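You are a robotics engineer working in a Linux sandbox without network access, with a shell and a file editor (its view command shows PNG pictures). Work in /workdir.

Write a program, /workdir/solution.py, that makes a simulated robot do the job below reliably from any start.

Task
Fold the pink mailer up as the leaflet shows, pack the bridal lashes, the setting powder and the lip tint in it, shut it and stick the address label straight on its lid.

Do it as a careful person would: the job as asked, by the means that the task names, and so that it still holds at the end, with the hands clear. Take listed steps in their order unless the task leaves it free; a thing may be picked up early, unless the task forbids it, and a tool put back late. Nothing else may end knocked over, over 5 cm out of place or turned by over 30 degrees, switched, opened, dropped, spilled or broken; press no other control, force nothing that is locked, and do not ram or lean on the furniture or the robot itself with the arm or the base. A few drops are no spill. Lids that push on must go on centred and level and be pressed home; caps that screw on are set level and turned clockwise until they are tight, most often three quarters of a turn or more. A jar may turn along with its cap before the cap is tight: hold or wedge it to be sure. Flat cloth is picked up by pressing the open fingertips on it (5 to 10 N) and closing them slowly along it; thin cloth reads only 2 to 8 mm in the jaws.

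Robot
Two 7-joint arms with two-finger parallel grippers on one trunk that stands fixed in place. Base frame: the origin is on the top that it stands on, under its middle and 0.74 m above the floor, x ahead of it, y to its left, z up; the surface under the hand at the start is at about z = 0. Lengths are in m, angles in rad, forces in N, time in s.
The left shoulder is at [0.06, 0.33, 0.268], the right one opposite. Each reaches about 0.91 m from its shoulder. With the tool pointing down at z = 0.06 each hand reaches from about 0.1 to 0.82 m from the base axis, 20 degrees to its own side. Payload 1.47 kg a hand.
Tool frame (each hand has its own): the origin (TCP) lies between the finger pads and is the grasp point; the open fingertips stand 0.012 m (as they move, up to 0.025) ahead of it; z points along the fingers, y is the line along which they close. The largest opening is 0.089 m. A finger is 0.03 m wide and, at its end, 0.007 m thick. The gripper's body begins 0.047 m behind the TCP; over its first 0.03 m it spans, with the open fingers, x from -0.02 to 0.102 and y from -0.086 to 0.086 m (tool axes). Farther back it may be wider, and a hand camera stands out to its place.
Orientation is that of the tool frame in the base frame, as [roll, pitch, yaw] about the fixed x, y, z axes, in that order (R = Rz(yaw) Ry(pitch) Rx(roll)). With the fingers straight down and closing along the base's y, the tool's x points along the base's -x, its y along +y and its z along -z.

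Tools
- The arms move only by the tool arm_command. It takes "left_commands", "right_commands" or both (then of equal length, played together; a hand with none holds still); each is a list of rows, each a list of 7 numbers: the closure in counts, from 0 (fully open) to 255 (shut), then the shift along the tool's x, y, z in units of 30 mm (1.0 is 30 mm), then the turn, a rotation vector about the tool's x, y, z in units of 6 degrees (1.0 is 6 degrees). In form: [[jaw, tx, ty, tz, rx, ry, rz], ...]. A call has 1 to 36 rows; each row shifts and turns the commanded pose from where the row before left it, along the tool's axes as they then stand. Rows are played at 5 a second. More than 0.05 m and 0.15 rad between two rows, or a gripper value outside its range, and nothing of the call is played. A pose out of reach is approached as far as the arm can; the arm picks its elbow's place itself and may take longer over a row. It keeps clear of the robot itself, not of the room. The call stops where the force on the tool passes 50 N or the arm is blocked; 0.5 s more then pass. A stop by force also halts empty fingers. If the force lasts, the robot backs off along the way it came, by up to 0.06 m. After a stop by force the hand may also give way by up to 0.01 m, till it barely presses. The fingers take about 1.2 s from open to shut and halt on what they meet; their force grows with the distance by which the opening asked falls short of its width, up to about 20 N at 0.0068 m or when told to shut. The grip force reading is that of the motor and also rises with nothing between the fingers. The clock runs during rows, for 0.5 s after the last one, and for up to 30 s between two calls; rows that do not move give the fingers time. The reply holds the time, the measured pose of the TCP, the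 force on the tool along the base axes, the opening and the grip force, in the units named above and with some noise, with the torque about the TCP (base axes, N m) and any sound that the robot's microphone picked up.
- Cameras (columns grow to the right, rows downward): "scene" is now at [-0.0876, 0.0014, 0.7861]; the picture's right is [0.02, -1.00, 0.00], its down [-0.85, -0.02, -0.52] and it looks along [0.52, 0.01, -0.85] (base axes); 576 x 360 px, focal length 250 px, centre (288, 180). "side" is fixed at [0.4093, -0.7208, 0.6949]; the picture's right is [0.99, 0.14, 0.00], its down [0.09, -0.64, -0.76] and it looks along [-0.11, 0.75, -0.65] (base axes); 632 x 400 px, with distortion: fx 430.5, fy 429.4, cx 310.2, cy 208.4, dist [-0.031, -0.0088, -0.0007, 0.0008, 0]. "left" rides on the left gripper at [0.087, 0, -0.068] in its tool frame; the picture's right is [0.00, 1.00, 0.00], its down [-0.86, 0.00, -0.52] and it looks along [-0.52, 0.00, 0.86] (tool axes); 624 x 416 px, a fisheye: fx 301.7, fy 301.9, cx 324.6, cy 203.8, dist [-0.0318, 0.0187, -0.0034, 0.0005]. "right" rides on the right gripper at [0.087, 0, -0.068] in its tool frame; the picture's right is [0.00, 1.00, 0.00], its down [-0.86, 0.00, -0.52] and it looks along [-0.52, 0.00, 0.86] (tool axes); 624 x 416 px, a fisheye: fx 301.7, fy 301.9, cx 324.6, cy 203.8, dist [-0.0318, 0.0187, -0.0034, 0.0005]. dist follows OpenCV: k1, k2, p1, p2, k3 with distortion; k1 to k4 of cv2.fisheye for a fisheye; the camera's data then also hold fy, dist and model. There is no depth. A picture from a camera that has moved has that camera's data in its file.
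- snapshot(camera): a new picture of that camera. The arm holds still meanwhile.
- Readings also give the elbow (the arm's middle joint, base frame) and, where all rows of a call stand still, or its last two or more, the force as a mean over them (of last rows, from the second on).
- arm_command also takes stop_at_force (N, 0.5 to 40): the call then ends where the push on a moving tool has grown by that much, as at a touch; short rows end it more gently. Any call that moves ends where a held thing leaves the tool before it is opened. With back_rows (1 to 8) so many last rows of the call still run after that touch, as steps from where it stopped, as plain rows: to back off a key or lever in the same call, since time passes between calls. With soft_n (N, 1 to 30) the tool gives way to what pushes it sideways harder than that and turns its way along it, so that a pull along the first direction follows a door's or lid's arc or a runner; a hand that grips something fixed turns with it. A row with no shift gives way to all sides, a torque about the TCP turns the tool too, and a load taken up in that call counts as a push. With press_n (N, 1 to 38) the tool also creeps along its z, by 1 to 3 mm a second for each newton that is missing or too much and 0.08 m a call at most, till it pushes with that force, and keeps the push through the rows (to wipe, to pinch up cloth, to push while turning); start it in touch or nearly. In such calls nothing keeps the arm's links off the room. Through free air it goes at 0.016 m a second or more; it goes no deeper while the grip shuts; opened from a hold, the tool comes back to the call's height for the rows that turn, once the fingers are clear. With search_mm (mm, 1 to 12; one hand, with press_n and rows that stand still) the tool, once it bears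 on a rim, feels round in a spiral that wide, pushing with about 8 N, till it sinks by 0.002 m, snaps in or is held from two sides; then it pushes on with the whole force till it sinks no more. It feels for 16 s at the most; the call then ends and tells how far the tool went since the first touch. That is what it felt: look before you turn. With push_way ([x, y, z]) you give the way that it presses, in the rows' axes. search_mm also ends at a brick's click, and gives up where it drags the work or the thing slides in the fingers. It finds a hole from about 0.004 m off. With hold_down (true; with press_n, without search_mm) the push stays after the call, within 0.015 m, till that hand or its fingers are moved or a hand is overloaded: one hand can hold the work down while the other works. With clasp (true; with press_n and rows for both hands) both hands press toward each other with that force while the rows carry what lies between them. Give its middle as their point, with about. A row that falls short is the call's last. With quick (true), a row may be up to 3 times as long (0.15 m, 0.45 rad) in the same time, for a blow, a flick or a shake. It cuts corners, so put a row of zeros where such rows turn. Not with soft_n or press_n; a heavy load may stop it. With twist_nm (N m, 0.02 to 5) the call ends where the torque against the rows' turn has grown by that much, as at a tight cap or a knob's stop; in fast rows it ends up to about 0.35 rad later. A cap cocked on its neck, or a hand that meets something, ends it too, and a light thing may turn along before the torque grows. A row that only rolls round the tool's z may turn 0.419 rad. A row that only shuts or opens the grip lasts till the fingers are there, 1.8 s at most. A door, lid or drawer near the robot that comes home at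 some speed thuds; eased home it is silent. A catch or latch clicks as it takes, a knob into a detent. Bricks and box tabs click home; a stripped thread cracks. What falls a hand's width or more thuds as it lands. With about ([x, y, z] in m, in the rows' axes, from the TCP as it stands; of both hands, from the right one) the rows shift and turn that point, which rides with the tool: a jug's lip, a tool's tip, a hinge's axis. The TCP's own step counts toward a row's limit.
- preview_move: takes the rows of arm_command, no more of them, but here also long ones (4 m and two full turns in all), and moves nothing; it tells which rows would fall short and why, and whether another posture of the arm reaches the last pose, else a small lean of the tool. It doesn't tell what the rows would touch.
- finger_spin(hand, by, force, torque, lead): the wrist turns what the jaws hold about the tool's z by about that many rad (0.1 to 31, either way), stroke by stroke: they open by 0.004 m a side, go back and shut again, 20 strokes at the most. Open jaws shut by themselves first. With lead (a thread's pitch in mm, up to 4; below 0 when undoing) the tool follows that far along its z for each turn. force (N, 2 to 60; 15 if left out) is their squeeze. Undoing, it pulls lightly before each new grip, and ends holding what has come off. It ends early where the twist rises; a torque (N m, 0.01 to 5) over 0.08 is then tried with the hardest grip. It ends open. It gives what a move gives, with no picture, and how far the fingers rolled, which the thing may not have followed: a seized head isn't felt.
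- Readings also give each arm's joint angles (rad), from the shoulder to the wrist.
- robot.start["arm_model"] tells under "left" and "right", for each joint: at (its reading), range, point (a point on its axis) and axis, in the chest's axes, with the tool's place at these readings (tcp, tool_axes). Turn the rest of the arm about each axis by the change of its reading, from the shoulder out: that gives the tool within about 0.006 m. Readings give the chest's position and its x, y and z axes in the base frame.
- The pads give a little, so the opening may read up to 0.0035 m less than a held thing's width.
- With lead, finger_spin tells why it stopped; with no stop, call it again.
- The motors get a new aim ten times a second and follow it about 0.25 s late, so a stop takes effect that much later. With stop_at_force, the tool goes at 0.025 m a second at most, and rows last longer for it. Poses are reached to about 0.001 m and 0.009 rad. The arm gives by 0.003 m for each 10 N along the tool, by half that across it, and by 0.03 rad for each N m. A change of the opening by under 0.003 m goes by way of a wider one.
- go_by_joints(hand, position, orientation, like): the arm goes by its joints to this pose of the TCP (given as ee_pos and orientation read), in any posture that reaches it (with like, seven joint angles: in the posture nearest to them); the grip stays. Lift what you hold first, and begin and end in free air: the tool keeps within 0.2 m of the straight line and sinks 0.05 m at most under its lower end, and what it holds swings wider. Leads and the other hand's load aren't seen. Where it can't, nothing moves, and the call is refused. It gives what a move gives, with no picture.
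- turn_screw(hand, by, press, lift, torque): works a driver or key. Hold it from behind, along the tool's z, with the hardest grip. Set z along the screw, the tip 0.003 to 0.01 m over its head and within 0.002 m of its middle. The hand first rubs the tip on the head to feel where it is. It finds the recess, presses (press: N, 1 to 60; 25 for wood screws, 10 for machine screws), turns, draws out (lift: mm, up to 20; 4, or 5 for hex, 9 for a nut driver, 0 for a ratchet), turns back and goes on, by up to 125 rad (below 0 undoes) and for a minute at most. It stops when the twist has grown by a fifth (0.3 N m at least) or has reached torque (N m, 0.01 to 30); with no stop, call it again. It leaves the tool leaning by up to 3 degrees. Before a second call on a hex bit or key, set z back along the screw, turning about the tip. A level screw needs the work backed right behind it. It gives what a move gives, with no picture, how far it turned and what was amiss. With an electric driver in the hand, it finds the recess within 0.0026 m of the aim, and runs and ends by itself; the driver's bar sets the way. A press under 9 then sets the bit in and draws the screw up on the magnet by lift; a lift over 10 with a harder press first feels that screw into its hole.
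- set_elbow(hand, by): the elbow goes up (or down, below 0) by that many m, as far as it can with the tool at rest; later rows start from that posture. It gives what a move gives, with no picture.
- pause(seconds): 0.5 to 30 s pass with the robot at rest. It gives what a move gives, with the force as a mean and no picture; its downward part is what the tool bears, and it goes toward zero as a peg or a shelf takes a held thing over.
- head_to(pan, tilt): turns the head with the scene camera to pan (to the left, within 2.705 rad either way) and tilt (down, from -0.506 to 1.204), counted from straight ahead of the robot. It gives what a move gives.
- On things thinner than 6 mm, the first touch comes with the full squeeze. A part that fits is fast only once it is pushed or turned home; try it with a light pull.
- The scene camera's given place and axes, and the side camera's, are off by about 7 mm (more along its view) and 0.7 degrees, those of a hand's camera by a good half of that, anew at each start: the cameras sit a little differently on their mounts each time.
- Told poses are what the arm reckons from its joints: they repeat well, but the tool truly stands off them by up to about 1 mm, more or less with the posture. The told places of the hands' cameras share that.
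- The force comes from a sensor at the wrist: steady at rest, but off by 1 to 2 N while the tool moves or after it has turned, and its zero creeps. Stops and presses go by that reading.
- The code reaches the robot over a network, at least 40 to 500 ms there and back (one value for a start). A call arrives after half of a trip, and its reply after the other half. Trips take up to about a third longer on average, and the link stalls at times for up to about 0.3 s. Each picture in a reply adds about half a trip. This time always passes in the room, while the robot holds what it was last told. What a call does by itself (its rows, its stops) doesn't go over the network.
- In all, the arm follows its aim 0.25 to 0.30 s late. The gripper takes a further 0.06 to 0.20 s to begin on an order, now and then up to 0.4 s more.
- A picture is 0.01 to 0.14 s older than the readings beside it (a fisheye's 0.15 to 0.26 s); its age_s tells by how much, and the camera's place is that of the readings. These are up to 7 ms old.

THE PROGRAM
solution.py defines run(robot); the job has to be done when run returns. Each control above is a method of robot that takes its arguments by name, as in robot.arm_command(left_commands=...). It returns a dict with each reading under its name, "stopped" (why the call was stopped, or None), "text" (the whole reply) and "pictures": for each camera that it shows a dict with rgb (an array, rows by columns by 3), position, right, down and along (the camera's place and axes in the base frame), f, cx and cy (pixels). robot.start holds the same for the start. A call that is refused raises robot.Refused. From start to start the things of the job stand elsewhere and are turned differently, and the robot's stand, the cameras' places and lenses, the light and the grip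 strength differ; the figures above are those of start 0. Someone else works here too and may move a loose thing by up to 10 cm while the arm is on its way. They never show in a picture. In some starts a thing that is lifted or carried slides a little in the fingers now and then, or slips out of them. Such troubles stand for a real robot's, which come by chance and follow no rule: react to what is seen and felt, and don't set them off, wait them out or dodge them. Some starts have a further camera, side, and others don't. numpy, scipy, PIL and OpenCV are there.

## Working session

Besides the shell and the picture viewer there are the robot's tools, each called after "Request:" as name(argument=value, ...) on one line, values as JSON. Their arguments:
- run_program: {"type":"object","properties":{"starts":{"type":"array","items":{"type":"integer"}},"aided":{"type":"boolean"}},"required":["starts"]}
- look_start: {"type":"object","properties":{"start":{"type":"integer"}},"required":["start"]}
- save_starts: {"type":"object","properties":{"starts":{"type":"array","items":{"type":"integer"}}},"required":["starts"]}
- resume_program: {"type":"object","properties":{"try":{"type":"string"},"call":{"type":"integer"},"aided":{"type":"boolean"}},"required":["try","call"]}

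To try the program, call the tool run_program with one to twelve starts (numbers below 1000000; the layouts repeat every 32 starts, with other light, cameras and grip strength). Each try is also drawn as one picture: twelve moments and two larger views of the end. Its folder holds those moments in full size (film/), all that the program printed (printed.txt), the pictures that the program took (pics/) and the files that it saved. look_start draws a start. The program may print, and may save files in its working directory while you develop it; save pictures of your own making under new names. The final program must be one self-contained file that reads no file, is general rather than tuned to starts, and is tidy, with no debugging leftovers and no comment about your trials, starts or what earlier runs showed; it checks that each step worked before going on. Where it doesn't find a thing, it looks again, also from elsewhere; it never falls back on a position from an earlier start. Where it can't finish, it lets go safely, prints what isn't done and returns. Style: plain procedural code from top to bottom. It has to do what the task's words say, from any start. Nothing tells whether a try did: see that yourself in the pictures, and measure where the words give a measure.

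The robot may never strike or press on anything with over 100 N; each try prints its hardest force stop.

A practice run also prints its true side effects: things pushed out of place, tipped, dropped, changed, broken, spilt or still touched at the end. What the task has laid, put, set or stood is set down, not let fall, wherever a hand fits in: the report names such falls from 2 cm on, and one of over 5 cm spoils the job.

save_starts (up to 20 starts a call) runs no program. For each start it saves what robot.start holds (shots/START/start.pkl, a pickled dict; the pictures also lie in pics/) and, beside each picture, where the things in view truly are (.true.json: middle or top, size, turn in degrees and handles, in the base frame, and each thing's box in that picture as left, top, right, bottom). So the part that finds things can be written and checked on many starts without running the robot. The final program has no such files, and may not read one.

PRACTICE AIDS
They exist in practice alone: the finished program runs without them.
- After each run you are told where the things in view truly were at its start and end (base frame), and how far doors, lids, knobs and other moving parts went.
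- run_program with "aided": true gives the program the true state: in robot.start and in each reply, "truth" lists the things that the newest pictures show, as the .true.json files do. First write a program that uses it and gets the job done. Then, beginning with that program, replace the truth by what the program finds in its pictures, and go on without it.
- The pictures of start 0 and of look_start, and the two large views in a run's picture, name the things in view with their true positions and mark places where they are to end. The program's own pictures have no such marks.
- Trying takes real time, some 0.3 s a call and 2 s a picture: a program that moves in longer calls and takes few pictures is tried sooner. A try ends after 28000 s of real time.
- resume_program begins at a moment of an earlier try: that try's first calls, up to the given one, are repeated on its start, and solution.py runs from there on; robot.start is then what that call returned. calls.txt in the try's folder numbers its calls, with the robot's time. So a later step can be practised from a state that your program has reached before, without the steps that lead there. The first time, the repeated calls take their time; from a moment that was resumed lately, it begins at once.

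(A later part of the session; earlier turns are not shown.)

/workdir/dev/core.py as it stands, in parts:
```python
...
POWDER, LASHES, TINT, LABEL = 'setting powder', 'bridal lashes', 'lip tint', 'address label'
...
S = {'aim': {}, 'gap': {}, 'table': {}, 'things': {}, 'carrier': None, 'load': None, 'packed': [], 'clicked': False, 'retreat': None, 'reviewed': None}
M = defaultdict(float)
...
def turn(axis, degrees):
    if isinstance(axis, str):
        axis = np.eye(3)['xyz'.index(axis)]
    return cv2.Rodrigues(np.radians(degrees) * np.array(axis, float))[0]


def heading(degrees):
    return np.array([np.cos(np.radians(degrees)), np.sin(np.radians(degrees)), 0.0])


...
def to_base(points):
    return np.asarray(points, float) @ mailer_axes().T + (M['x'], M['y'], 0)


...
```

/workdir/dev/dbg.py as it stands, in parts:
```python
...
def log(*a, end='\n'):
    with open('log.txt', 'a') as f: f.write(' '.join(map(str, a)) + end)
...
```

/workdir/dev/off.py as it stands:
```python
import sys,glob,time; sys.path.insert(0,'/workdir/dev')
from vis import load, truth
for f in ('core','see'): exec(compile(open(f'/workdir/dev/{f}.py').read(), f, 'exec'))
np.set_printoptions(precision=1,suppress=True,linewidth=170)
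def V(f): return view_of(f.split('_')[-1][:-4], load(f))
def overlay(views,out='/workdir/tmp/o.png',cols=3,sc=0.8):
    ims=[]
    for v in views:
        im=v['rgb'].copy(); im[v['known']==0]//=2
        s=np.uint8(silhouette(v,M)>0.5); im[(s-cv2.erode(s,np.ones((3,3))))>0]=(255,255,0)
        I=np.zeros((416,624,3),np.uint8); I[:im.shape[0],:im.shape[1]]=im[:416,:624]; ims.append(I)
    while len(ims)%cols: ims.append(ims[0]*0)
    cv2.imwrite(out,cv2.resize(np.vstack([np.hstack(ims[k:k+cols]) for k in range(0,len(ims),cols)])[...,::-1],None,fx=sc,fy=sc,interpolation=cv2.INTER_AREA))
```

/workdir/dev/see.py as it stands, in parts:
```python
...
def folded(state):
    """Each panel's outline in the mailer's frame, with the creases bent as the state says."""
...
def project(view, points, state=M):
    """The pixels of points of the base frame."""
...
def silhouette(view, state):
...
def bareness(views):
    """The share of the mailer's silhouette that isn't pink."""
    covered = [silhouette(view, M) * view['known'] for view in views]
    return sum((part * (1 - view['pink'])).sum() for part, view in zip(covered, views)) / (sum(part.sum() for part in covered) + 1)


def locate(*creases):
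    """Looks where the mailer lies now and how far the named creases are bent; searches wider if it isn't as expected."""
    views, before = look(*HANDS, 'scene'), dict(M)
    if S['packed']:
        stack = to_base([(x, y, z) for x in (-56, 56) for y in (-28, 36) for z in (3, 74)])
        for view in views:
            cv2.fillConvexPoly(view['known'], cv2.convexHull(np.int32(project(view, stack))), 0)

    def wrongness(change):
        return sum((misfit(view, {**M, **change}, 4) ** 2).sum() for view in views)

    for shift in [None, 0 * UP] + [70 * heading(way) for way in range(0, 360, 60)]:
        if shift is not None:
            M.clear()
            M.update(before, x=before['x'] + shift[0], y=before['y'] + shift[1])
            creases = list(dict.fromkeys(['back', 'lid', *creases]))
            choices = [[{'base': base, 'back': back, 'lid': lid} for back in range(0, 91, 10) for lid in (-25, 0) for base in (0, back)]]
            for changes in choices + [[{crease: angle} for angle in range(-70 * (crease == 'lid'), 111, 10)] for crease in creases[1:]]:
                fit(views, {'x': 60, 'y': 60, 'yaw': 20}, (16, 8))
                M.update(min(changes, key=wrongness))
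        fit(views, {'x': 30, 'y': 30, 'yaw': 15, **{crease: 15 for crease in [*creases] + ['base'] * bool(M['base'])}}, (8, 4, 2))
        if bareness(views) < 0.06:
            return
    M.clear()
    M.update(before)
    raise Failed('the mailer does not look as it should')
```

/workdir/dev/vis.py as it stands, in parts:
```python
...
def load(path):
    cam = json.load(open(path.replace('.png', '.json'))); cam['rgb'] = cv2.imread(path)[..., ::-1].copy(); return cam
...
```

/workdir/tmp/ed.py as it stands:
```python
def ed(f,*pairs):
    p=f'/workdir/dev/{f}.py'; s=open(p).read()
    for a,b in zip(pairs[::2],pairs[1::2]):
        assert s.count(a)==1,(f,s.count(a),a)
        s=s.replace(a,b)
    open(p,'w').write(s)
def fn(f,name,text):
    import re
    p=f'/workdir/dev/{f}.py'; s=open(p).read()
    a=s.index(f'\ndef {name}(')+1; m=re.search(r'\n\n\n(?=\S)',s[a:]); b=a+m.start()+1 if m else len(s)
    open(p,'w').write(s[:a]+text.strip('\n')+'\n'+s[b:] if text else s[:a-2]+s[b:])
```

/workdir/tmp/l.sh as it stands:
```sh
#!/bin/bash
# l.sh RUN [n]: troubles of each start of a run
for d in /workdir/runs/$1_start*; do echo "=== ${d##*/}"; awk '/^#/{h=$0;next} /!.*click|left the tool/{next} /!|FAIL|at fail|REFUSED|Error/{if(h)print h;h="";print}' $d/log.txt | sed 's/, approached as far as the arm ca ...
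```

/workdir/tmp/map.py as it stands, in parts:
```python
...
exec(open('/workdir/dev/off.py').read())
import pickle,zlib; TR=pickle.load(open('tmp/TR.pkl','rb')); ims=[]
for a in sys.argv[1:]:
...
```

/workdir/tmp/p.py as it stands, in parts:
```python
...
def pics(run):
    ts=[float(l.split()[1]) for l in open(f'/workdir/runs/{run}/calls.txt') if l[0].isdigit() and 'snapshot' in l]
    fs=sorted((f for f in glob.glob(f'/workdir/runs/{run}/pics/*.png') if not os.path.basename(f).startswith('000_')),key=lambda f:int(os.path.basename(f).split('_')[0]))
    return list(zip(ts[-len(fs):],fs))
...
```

Request:
resume_program(try="087_start1", call=206, aided=true)

```text
start 1: the program ran to its end; ended at 605 s after 184 calls; force stops 0; side effects: none; picture: runs/088_start1/film.png
truly, at the start (base frame, m): pink mailer middle [0.281, -0.053, 0.002], turned 103.0 degrees; bridal lashes middle [0.375, -0.383, 0.013], turned 89.0 degrees; pink mailer inside top [0.277, -0.053, 0.003], turned 103.0 degrees; setting powder middle [0.219, -0.381, 0.013], turned 89.0 degrees; lip tint middle [0.297, -0.382, 0.014], turned 89.0 degrees; address label middle [0.398, 0.292, 0.076], turned 61.0 degrees; folded pyjama top middle [0.075, -0.622, 0.031], turned 90.0 degrees; folded pyjama top middle [0.078, -0.616, 0.01], turned 89.0 degrees; pink mailer front wall middle [0.365, -0.034, 0.002], turned to 0.0 degrees (shut 90.0, open 0.0); pink mailer right front ear middle [0.339, 0.076, 0.002], turned to -0.0 degrees (shut 90.0, open 0.0); pink mailer left front ear middle [0.388, -0.144, 0.002], turned to -0.0 degrees (shut 90.0, open 0.0); pink mailer right outer wall middle [0.253, 0.072, 0.002], turned to -0.0 degrees (shut 90.0, open 0.0);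 pink mailer left outer wall middle [0.309, -0.178, 0.002], turned to -0.0 degrees (shut 90.0, open 0.0); pink mailer right wall top middle [0.245, 0.109, 0.002], turned to -0.0 degrees (shut 90.0, open 0.0); pink mailer left wall top middle [0.317, -0.214, 0.002], turned to -0.0 degrees (shut 90.0, open 0.0); pink mailer right inner wall middle [0.237, 0.145, 0.002], turned to -0.0 degrees (shut 90.0, open 0.0)
truly, at the end (base frame, m): address label middle [0.398, 0.292, 0.076], turned 61.0 degrees; pink mailer right wall top middle [0.354, 0.054, 0.071], turned to 87.8 degrees (shut 90.0, open 0.0); label feeder middle [0.345, 0.322, 0.038], turned 61.0 degrees; pink mailer left wall top middle [0.406, -0.119, 0.07], turned to 91.4 degrees (shut 90.0, open 0.0); pink mailer right front ear middle [0.385, 0.063, 0.037], turned to 89.5 degrees (shut 90.0, open 0.0); pink mailer right outer wall middle [0.353, 0.057, 0.036], turned to 89.6 degrees (shut 90.0, open 0.0); pink mailer right inner wall middle [0.355, 0.05, 0.037], turned to 91.6 degrees (shut 90.0, open 0.0); pink mailer right lid wing middle [0.356, 0.04, 0.044], turned to 102.2 degrees (shut 90.0, open 0.0); pink mailer left outer wall middle [0.407, -0.122, 0.036], turned to 89.6 degrees (shut 90.0, open 0.0); pink mailer left lid wing middle [0.4, -0.106, 0.044], turned to 103.0 degrees (shut 90.0, open 0.0); pink mailer left inner wall middle [0.405, -0.116, 0.037], turned to 88.0 degrees (shut 90.0, open 0.0); order tray middle [0.295, -0.382, 0.006], turned 89.0 degrees; pink mailer left front ear middle [0.436, -0.11, 0.037], turned to 89.5 degrees (shut 90.0, open 0.0); pink mailer lid middle [0.38, -0.033, 0.068], turned to 91.5 degrees (shut 90.0, open 0.0); pink mailer front wall middle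 [0.432, -0.017, 0.036], turned to 84.7 degrees (shut 90.0, open 0.0); pink mailer tuck flap middle [0.427, -0.019, 0.035], turned to 88.0 degrees (shut 90.0, open 0.0)
truly, parts that move: pink mailer front wall turns from 90 (shut) to 0 (open) degrees: 0 at the start, 0 to 136.8 on the way, 84.7 at the end; pink mailer right front ear turns from 90 (shut) to 0 (open) degrees: -0 at the start, -4.2 to 163.9 on the way, 89.5 at the end; pink mailer left front ear turns from 90 (shut) to 0 (open) degrees: -0 at the start, -4.2 to 158.2 on the way, 89.5 at the end; pink mailer right outer wall turns from 90 (shut) to 0 (open) degrees: -0 at the start, -0 to 90.4 on the way, 89.6 at the end; pink mailer left outer wall turns from 90 (shut) to 0 (open) degrees: -0 at the start, -0 to 90.4 on the way, 89.6 at the end; pink mailer right wall top turns from 90 (shut) to 0 (open) degrees: -0 at the start, -0 to 88.5 on the way, 87.8 at the end; pink mailer left wall top turns from 90 (shut) to 0 (open) degrees: -0 at the start, -0 to 92.8 on the way, 91.4 at the end; pink mailer right inner wall turns from 90 (shut) to 0 (open) degrees: -0 at the start, -0 to 102.3 on the way, 91.6 at the end
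Trying to shut the lid: the mailer does not look as it should.
Trying to shut the lid: the card is not in the fingers.
Trying to shut the lid: the mailer does not look as it should.
Not done: shut the lid, stick the label on.
```

```bash
cd /workdir; r=$(ls runs | tail -1); tmp/l.sh ${r:0:3} 14; grep "room\|^#\|find\|loc" runs/$r/log.txt | cut -c1-120 | head -40
```

```text
=== 088_start1
# shut the lid t529.5
  FAIL the card is not in the fingers check_grip:691 grip_front:721
  at fail t599 L(241,-70,235)F(0,-2,1)o88.8 R(-2,-61,51)F(-1,-3,19)o30.8 fw=89/92 bw=91/89 l=92/110 tf=88/90 llw=103/90 rlw=102/90
# find the things t360.9
# pack the bridal lashes t360.9
  loc t365 (417,-25,56) l=-27/-26 tf=1/-5 d=-0.9,0.6,0.6 b4.3 0s
  find bridal ('377,-383,89', '1.6,0.2,0,0')
  find bridal ('377,-384,89', '2,-1.3,0.1,0')
# pack the lip tint t389.2
  loc t396 (417,-24,56) l=-30/-30 tf=1/-5 d=-1,0.3,0.5 b4.1 0s
  find lip ti ('300,-382,90', '3,0.4,1,0')
  find lip ti ('299,-383,89', '2,-1.2,0.1,0')
# fold one wing t420.6
  loc t429 (417,-24,57) l=-30/-30 tf=1/-5 d=-1,0.3,0.5 b3.4 0s
  room fold_wing:1081 417,-24,57 -106 -> 447,-24,97 15,17
  make_room:677 t438 L(50,-64,38)F(1,-1,1)o2.7 R(-217,-124,237)F(1,0,0)o88.8 fw=90/90 bw=84/85 l=-30/-30 d=16.1,-25.6,40
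  loc t440 (448,-24,97) fw=90/90 bw=84/85 l=-30/-30 d=-1.2,0.8,0.4 b1.2 0s
  loc t465 (448,-24,97) fw=90/90 bw=87/85 l=-29/-27 d=-1.2,1.4,0.3 b1.3 0s
# fold the other wing t464.8
  loc t470 (449,-24,97) tf=1/-5 d=-0.7,1.8,0.0 b3.0 0s
  room fold_wing:1081 449,-24,97 -83 -> 459,-84,67 12,15
  make_room:677 t479 L(255,18,235)F(0,-1,1)o88.8 R(-87,-47,39)F(2,0,0)o3.2 fw=90/90 bw=87/85 l=-29/-27 d=-62.5,-1.7,-30.
  loc t482 (459,-86,67) fw=90/90 bw=87/85 l=-29/-27 d=-0.4,1.1,-0.4 b1.4 0s
  loc t503 (459,-86,67) fw=90/90 bw=84/85 d=-0.9,1.1,-0.4 b1.3 0s
# bend the tuck flap t503.3
  room bend_tuck:1104 459,-86,67 12 -> 459,-86,67 12,0
  loc t530 (460,-86,67) fw=90/90 bw=85/85 d=-0.6,0.7,-0.2 b1.3 0s
# shut the lid t529.5
  room close_lid:1135 460,-86,67 -189 -> 380,-36,107 12,21
  make_room:677 t536 L(253,172,236)F(1,-1,1)o88.8 R(48,55,39)F(0,0,0)o2.7 fw=90/90 bw=85/85 d=13.6,93.4,39.8
  loc t537 (380,-36,107) fw=90/90 bw=85/85 d=0.6,0.4,-0.3 b1.5 0s
  loc t585 (380,-36,107) fw=90/90 bw=88/90 l=93/90 tf=86/90 llw=103/90 rlw=102/90 d=-0.7,-0.3,-0.3 b7.1 8s
  loc t593 (380,-37,106) fw=90/92 bw=88/89 l=93/110 tf=86/90 llw=103/90 rlw=102/90 b6.0 2s
  loc t605 (380,-37,106) fw=85/92 bw=91/89 l=92/110 tf=88/90 llw=103/90 rlw=102/90 b7.3 10s
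```

```bash
cd /workdir && cat > tmp/ov.py <<'E'
# ov.py RUN t [k=v,...]: overlay of the locate at about time t
exec(open('/workdir/dev/off.py').read()); sys.path.insert(0,'tmp'); from p import pics
import pickle,zlib
def setup(run,t,which='before'):
    L,st=pickle.load(open(f'runs/{run}/log.pkl','rb')); e=min((e for e in L if e['kind']=='loc'),key=lambda e:abs(e['t']-t))
    s,m=pickle.loads(zlib.decompress([x for x in st if x[1]<=e['t']][-1][2])); S.update(s); M.clear(); M.update(e[which])
    return e,[V(f) for tt,f in pics(run) if tt<=e['t']+1.5 and tt>=e['t'] and 'side' not in f][:3]
def zoom(vs,r=110,k=2):
    ims=[]
    for v in vs:
        c=np.int32(project(v,to_base([(0,0,35)]))[0]); im=cv2.resize(v['rgb'],None,fx=k,fy=k,interpolation=cv2.INTER_CUBIC)
        for o in folded(M).values(): cv2.polylines(im,[np.int32((project(v,to_base(o[1]))+0.5)*k)],True,(255,255,0))
        im=np.pad(im,((r*k,)*2,(r*k,)*2,(0,0))); ims.append(im[c[1]*k:c[1]*k+2*r*k,c[0]*k:c[0]*k+2*r*k])
    cv2.imwrite('tmp/o.png',np.hstack(ims)[...,::-1])
if __name__=='__main__':
    e,vs=setup(sys.argv[1],float(sys.argv[2]),*sys.argv[3:4]); print([round(float(bareness([v])),3) for v in vs]); zoom(vs,*map(int,sys.argv[4:]))
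E
python3 tmp/ov.py 088_start1 585
```

```text
[0.039, 0.037, 0.056]
```

View /workdir/tmp/o.png

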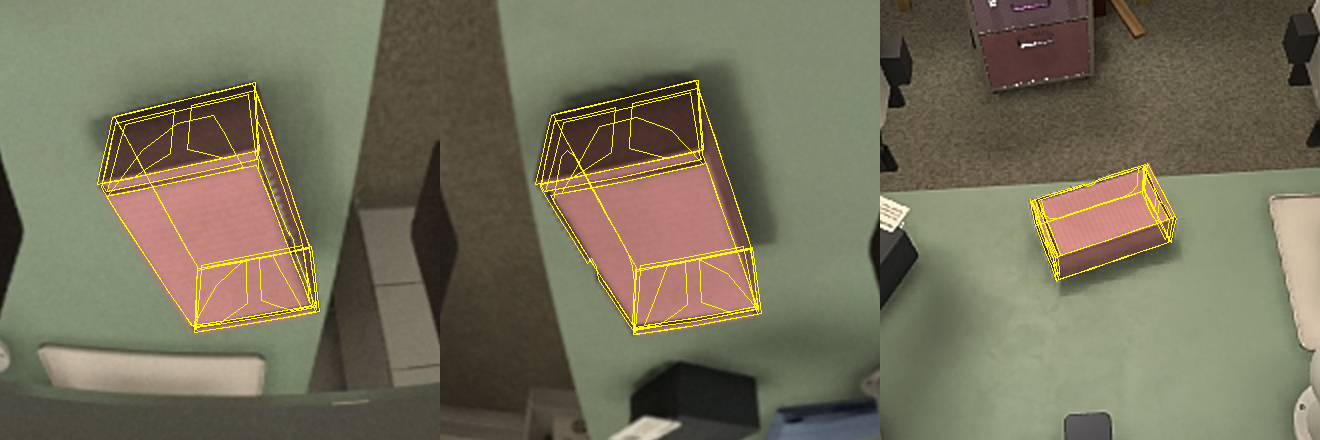

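```bash
cd /workdir && cat > tmp/e.py <<'E'
exec(open('tmp/ed.py').read())
ed('see',"covered = [silhouette(view, M) * view['known']","covered = [cv2.erode(silhouette(view, M), np.ones((4, 4))) * view['known']","    if S['packed']:\n        stack","    if S['packed'] and M['lid'] < 80:\n        stack","bareness(views) < 0.06","bareness(views) < 0.045")
E
python3 tmp/e.py; cat > tmp/lay.py <<'E'
exec(open('/workdir/dev/off.py').read())
import pickle; TR=pickle.load(open('tmp/TR.pkl','rb')); ims=[]; k=0.3
for s in map(int,sys.argv[1:]):
    T=TR[s]; im=np.full((int(900*k),int(1400*k),3),255,np.uint8)
    P=lambda p:np.int32(np.c_[700-np.array(p)[:,1],650-np.array(p)[:,0]]*k)
    def rect(c,yaw,sx,sy,col): cv2.polylines(im,[P(c+np.array([(sx,sy,0),(-sx,sy,0),(-sx,-sy,0),(sx,-sy,0)])/2@turn('z',yaw).T)],True,col)
    for n,t in T.items():
        if 'mailer' not in n and 'size' in t: rect(1000*np.array(t['centre']),t['yaw'],*1000*np.array(t['size'][:2]),(0,160,0))
    c=1000*np.array(T[TINT]['centre']); rect(c,T[TINT]['yaw'],160,260,(255,0,0))
    c=1000*np.array(T[LABEL]['centre']); rect(c+61*heading(T[LABEL]['yaw']+90),T[LABEL]['yaw'],120,118,(0,0,0))
    for c,r in (((0,0),52),((60,330),64),((60,-330),64)): cv2.circle(im,tuple(P([c])[0]),int(r*k),(90,90,90),-1)
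    m=T['pink mailer']; M['x'],M['y'],M['yaw']=1000*m['centre'][0],1000*m['centre'][1],m['yaw']
    for o in folded({}).values(): cv2.polylines(im,[P(to_base(o[0]))],True,(0,0,255))
    for x in (200,400): cv2.polylines(im,[P([(x,-700),(x,700)])],False,(220,220,220))
    cv2.putText(im,str(s),(4,14),0,0.5,(0,0,255),1); im[0]=im[:,0]=0; ims.append(im)
    print(s,[(n[:9],np.int32(1000*np.array(t['centre'])).tolist(),t['yaw'])+((np.int32(1000*np.array(t['size'])).tolist(),t['tilt']) if 'leaf' in n else ()) for n,t in T.items() if n in('pink mailer',LABEL) or 'leaf' in n])
while len(ims)%3: ims.append(ims[0]*0)
cv2.imwrite('tmp/o.png',np.vstack([np.hstack(ims[i:i+3]) for i in range(0,len(ims),3)]))
E
python3 tmp/lay.py 6 7 8 16 18 19 9 11 23 29
```

```text
6 [('pink mail', [113, 135, 2], -86.0), ('address l', [73, -189, 76], -85.0), ('leaflet', [557, 137, 133], -89.0, [420, 193, 265], 0)]
7 [('pink mail', [85, 156, 2], -98.0), ('address l', [95, -164, 76], -63.0), ('leaflet', [587, 241, 133], -93.0, [420, 193, 265], 0)]
8 [('pink mail', [119, 165, 2], -79.0), ('address l', [13, -161, 76], -91.0), ('leaflet', [578, 193, 133], -90.0, [420, 193, 265], 0)]
16 [('pink mail', [130, 165, 2], -60.0), ('address l', [91, -215, 76], -69.0)]
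18 [('pink mail', [69, 164, 2], -88.0), ('address l', [101, -183, 76], -67.0), ('leaflet', [524, 185, 133], -78.0, [420, 193, 265], 0)]
19 [('pink mail', [111, 164, 2], -65.0), ('address l', [39, -121, 76], -87.0), ('leaflet', [537, 228, 133], -88.0, [420, 193, 265], 0)]
9 [('pink mail', [108, -166, 2], -79.0), ('address l', [22, -465, 76], -110.0), ('leaflet', [572, -113, 133], -100.0, [420, 193, 265], 0)]
11 [('pink mail', [76, -174, 2], -89.0), ('address l', [-3, -468, 76], -106.0), ('leaflet', [533, -136, 133], -85.0, [420, 193, 265], 0)]
23 [('pink mail', [122, -159, 2], -108.0), ('address l', [57, -494, 76], -82.0), ('leaflet', [528, -112, 133], -81.0, [420, 193, 265], 0)]
29 [('pink mail', [127, -141, 2], -107.0), ('address l', [24, -496, 76], -73.0), ('leaflet', [545, -116, 133], -94.0, [420, 193, 265], 0)]
```

View /workdir/tmp/o.png

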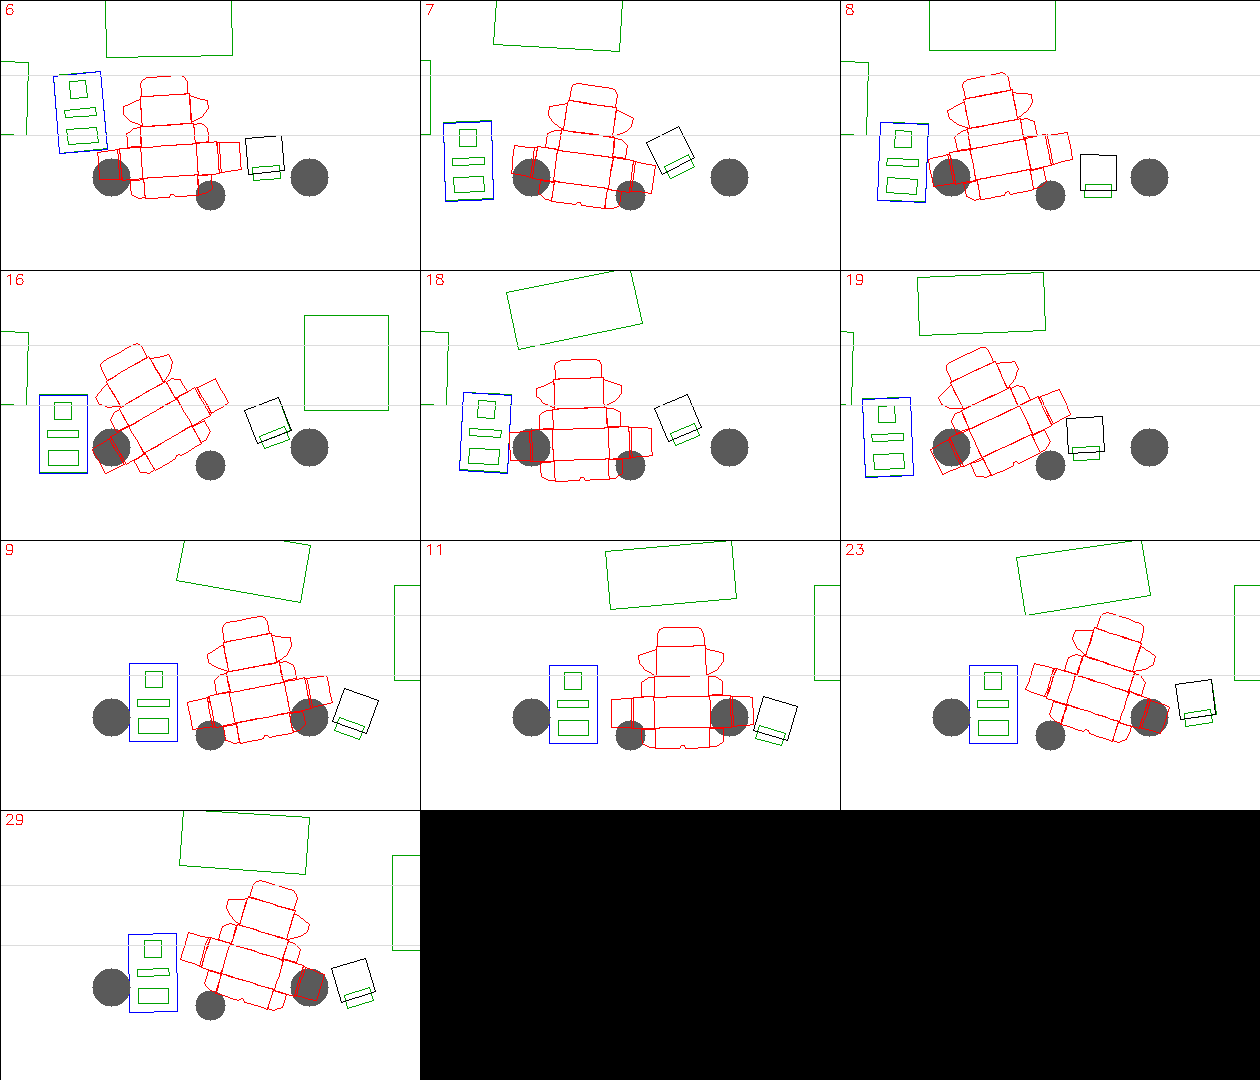

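```bash
cd /workdir && cat dev/dry.py; nproc; python3 -c "
import pickle,numpy as np;m=pickle.load(open('shots/0/start.pkl','rb'))['arm_model'];print(np.degrees(m['right']['range']).round(),np.degrees(m['left']['range']).round().ravel())" | tr '\n' ' '
```

```text
import sys, numpy as np
sys.path.insert(0, '/workdir/dev')
from arm import *
BOXES = [((-16, -13, -18), (16, 13, 25)), ((-16, -49, -47), (16, 49, -30)), ((-32, -50, -100), (32, 50, -47)), ((-56, -22, -118), (0, 22, -80)),
         ((70, -20, -96), (108, 20, -64)), ((-38, -38, -285), (38, 38, -100))]
PTS = np.vstack([np.stack(np.meshgrid(*[np.linspace(a, b, max(2, int((b - a) / 25) + 1)) for a, b in zip(*bx)]), -1).reshape(-1, 3) for bx in BOXES])
def gap(pose, P):
    L = (P - pose[0]) @ pose[1]
    return min(np.linalg.norm(np.maximum(np.maximum(np.array(a) - L, L - np.array(b)), 0), axis=1).min() for a, b in BOXES)
POST = np.array([(75, y, z) for y in (-25, 0, 25) for z in (100, 122)] + [(52 * np.cos(a), 52 * np.sin(a), z) for a in np.linspace(-2, 2, 9) for z in (20, 60)]
                + [(45 - 0.15 * (z - 120), y, z) for y in (-18, 18) for z in range(120, 700, 30)])
def ik(hand, pose):
    p, R = pose; w = p - 247 * R[:, 2] - fk(hand, np.zeros(7))[2][1]
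    q = np.array([np.arctan2(w[1], w[0]), 0, 0, 2.3, 0, 0.85, 0]); start = fk(hand, q)[:2]
    ax = np.cross(start[1][:, 2], R[:, 2]); ang = np.arctan2(np.linalg.norm(ax), start[1][:, 2] @ R[:, 2])
    R1 = Rot.from_rotvec(ax / (np.linalg.norm(ax) + 1e-9) * ang).as_matrix() @ start[1]
    for a, b in ((start, (p, R1)), ((p, R1), pose), (pose, pose)):
        v = Rot.from_matrix(b[1] @ a[1].T).as_rotvec()
        for k in np.linspace(0, 1, 13)[1:]:
            pp, RR, J = jac(hand, q); J[:, 2] = 0
            e = np.r_[(a[0] + (b[0] - a[0]) * k - pp) / 1000, Rot.from_matrix(Rot.from_rotvec(v * k).as_matrix() @ a[1] @ RR.T).as_rotvec()]
            q = q + J.T @ np.linalg.solve(J @ J.T + 1e-5 * np.eye(6), e)
    q[6] = (q[6] + np.pi) % (2 * np.pi) - np.pi
    return q
class Fake:
    width = 0.007
    class Refused(Exception): pass
    def __init__(s, start=0, verbose=False, obstacles=None):
        d = pickle.load(open(f'/workdir/shots/{start}/start.pkl', 'rb'))
        s.q = {h: np.array(d[h + '_joint angles']) for h in ('left', 'right')}
        s.aim = {h: fk(h, s.q[h])[:2] for h in s.q}; s.aim = {h: (p, Rot.from_matrix(R).as_matrix()) for h, (p, R) in s.aim.items()}
        s.jaw = {h: 0 for h in s.q}; s.t = 0; s.bad = []; s.verbose = verbose; s.obstacles = obstacles or {}
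        s.start = dict(d, **s.reply())
    def reply(s, stopped=None):
        r = dict(time_s=s.t, stopped=stopped, text='click')
        for h, (p, R) in s.aim.items():
            r.update({h + '_ee_pos': p / 1000, h + '_orientation': Rot.from_matrix(R).as_euler('xyz'), h + '_force': np.zeros(3), h + '_joint angles': s.q[h],
                      h + '_opening': max(s.width, 0.0888 * (1 - s.jaw[h] / 255)), h + '_grasp_force': 0})
        return r
    def pause(s, seconds): s.t += seconds; return s.reply()
    def head_to(s, **k): return s.reply()
    def snapshot(s, camera): return dict(pictures={camera: None})
    def set_elbow(s, hand, by): s.q[hand] = ik(hand, s.aim[hand]); return s.reply()
    def go_by_joints(s, hand, position, orientation, like=None):
        s.aim[hand] = (1000 * np.array(position), Rot.from_euler('xyz', orientation).as_matrix()); return s.set_elbow(hand, 0)
    def arm_command(s, left_commands=None, right_commands=None, stop_at_force=None, **o):
        cmd = {h: c for h, c in (('left', left_commands), ('right', right_commands)) if c}; Q = {h: [] for h in cmd}; stopped = None; near = {}
        for k in range(len(list(cmd.values())[0])):
            s.t += 0.2
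            for h, c in cmd.items():
                p, R = s.aim[h]; r = np.array(c[k]); s.jaw[h] = r[0]
                new = (p + R @ r[1:4] * 30, R @ Rot.from_rotvec(np.radians(6 * r[4:])).as_matrix())
                s.q[h] = follow(h, s.q[h], [s.aim[h], new], 3)[-1]; s.aim[h] = new; Q[h].append(s.q[h])
                if stop_at_force and (new[0] + new[1][:, 2] * 24)[2] < 0: stopped = 'force'
                other = s.aim['left' if h == 'right' else 'right']
                for n, P in dict(hand=PTS @ other[1].T + other[0], post=POST, **s.obstacles).items(): near[n] = min(near.get(n, 999), gap(new, P))
            if stopped: break
        s.t += 0.7
        f = sys._getframe(1)
        while f.f_code.co_name in ('play', 'move', 'travel', 'nudge', 'hold', 'let_up'): f = f.f_back
        for h in cmd:
            q = np.degrees(Q[h]); w = []
            for n, v, bad in (('j3', abs(q[:, 2]).max(), 150), ('j4', q[:, 3].max(), 178), ('j5', abs(q[:, 4]).max(), 150), ('j7', abs(q[:, 6]).max(), 170),
                              ('jump', abs(np.diff(q, axis=0)).max() if len(q) > 1 else 0, 35)):
                if v > bad: w.append(f'{n}={v:.0f}')
            w += [f'{n}:{v:.0f}' for n, v in near.items() if v < (0 if n == 'hand' and f.f_code.co_name == 'push_back' else 7)]
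            if s.verbose is None: s.bad += [f'{h[0]}.{f.f_code.co_name[:6]}{f.f_lineno}:' + ','.join(w)] * bool(w)
            elif w or s.verbose: print(h[0], f'{f.f_code.co_name}:{f.f_lineno}', q[-1].round().astype(int), *w)
        return s.reply(stopped)

import cv2, glob, zlib, time, os
from vis import load, truth
IMS = []
def program():
    G = {}
    for f in ('core', 'see', 'room', 'fold', 'shut', 'main'):
        s = open(f'/workdir/dev/{f}.py').read()
        s = s.replace("    if margin[spans] > min(", "    if told(locals()) or margin[spans] > min(")
        exec(compile(s, f, 'exec'), G)
    return G
def surveyed(G, layout):
    for d in sorted(glob.glob('/workdir/runs/*_start*/log.txt'))[::-1]:
        d = os.path.dirname(d)
        if int(d.split('start')[1]) % 32 == layout and os.path.exists(d + '/log.pkl'):
            st = pickle.load(open(d + '/log.pkl', 'rb'))[1]
            if len(st) > 1 and st[0][1] == 0:
                s, m = pickle.loads(zlib.decompress(st[1][2])); G['S'].update({k: s[k] for k in ('things', 'edge', 'table')}, room=s['room'].astype(float)); G['M'].update(m); return
    vs = [G['view_of'](f.split('_')[-1][:-4], load(f)) for f in sorted(glob.glob(f'/workdir/runs/079_start{layout}/pics/*.png'))[-9:]]
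    G['find_blank'](vs[-1]); G['fit'](vs[:6] + vs[-1:], {'x': 30, 'y': 30, 'yaw': 10, **{(c, k): (4 if k < 3 else 2) * (1 + (c == 'scene')) for c in G['S']['table'] for k in range(6)}})
    G['search'](list(G['SIZE'])[::-1], vs); G['map_room'](vs)
def dry(layout, verbose=None, upto=99):
    G = program(); S, MM = G['S'], G['M']; robot = Fake(layout, verbose); rooms = []
    def told(L):
        c = tuple(L['cells'][0]); f = sys._getframe(2); stay = L['margin'][L['spans']] > min(L['margin'][c] - 3, 6)
        rooms.append(f"{f.f_code.co_name[:6]}[{L['margin'][L['spans']]:.0f}" + ('' if stay else '>(%d,%d,%d)%d c%d' % (*L['places'][c], L['margin'][c], L['cost'][c])) + ']'); G['last'] = L
        im = np.uint8(np.stack([(S['room'][..., k] < 0) * 200 + 40 for k in (0, 5, 11)], -1))[110:40:-1, 140:20:-1]; im = cv2.resize(im, None, fx=3, fy=3, interpolation=0)
        px = lambda P: np.int32(np.stack([(605 - P[..., 1]) * .3, (605 - P[..., 0]) * .3], -1)); place = L['places'][L['spans'] if stay else c]
        for o in G['folded'](MM).values(): cv2.polylines(im, [px(G['placed'](o[1], place))], True, (180, 130, 255))
        for side, ws in L['needs'].items():
            for w in ws:
                b = px(G['placed'](G['to_mailer'](G['balls'](w)), place)); cv2.polylines(im, [b[[0, 7, 3, 5]]], False, (0, 255, 255 * (side > 0)))
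        if S['edge'] < 600: im[int((605 - S['edge']) * .3)] = 128
        cv2.putText(im, f'{layout} ' + rooms[-1], (2, 205), 0, 0.4, (0, 0, 255)); IMS.append(im)
    def locate(*c):
        if 'tuck' in c and MM['tuck'] > 50 and MM['back'] > 80: MM['lid'] = -39
    def find(views, name, top, near=None):
        robot.width = G['SIZE'][name][1] / 1000 if near is not None else 0.007
        return S['things'][name] if near is not None else (G['to_base']((0, 0, top)), 0)
    plan = G['plan']; surveyed(G, layout)
    G.update(told=told, locate=locate, find=find, look=lambda *c: [None], survey=lambda: None, label_line=lambda *a: (4, 0), plan=lambda: plan()[:upto],
             print=lambda *a: None if a[0][:5] in ('label', 'The m') else print(*a))
    G['run'](robot)
    print(layout, f'edge {S["edge"]:.0f} t{robot.t:.0f}', *rooms, '\n    ', *robot.bad)
    return G
if __name__ == '__main__':
    for layout in sys.argv[1:]: t = time.time(); dry(int(layout)); print('    cpu', round(time.time() - t))
    while len(IMS) % 4: IMS.append(IMS[0] * 0)
    if IMS: cv2.imwrite('/workdir/tmp/o.png', np.vstack([np.hstack(IMS[k:k + 4]) for k in range(0, len(IMS), 4)][-4:]))
2
[[-175.  175.]  [-116.  118.]  [-175.  175.]  [  -3.  181.]  [-175.  175.]  [ -95.  178.]  [-175.  175.]] [-175.  175. -116.  118. -175.  175.   -3.  181. -175.  175.  -95.  178.  -175.  175.] 
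```

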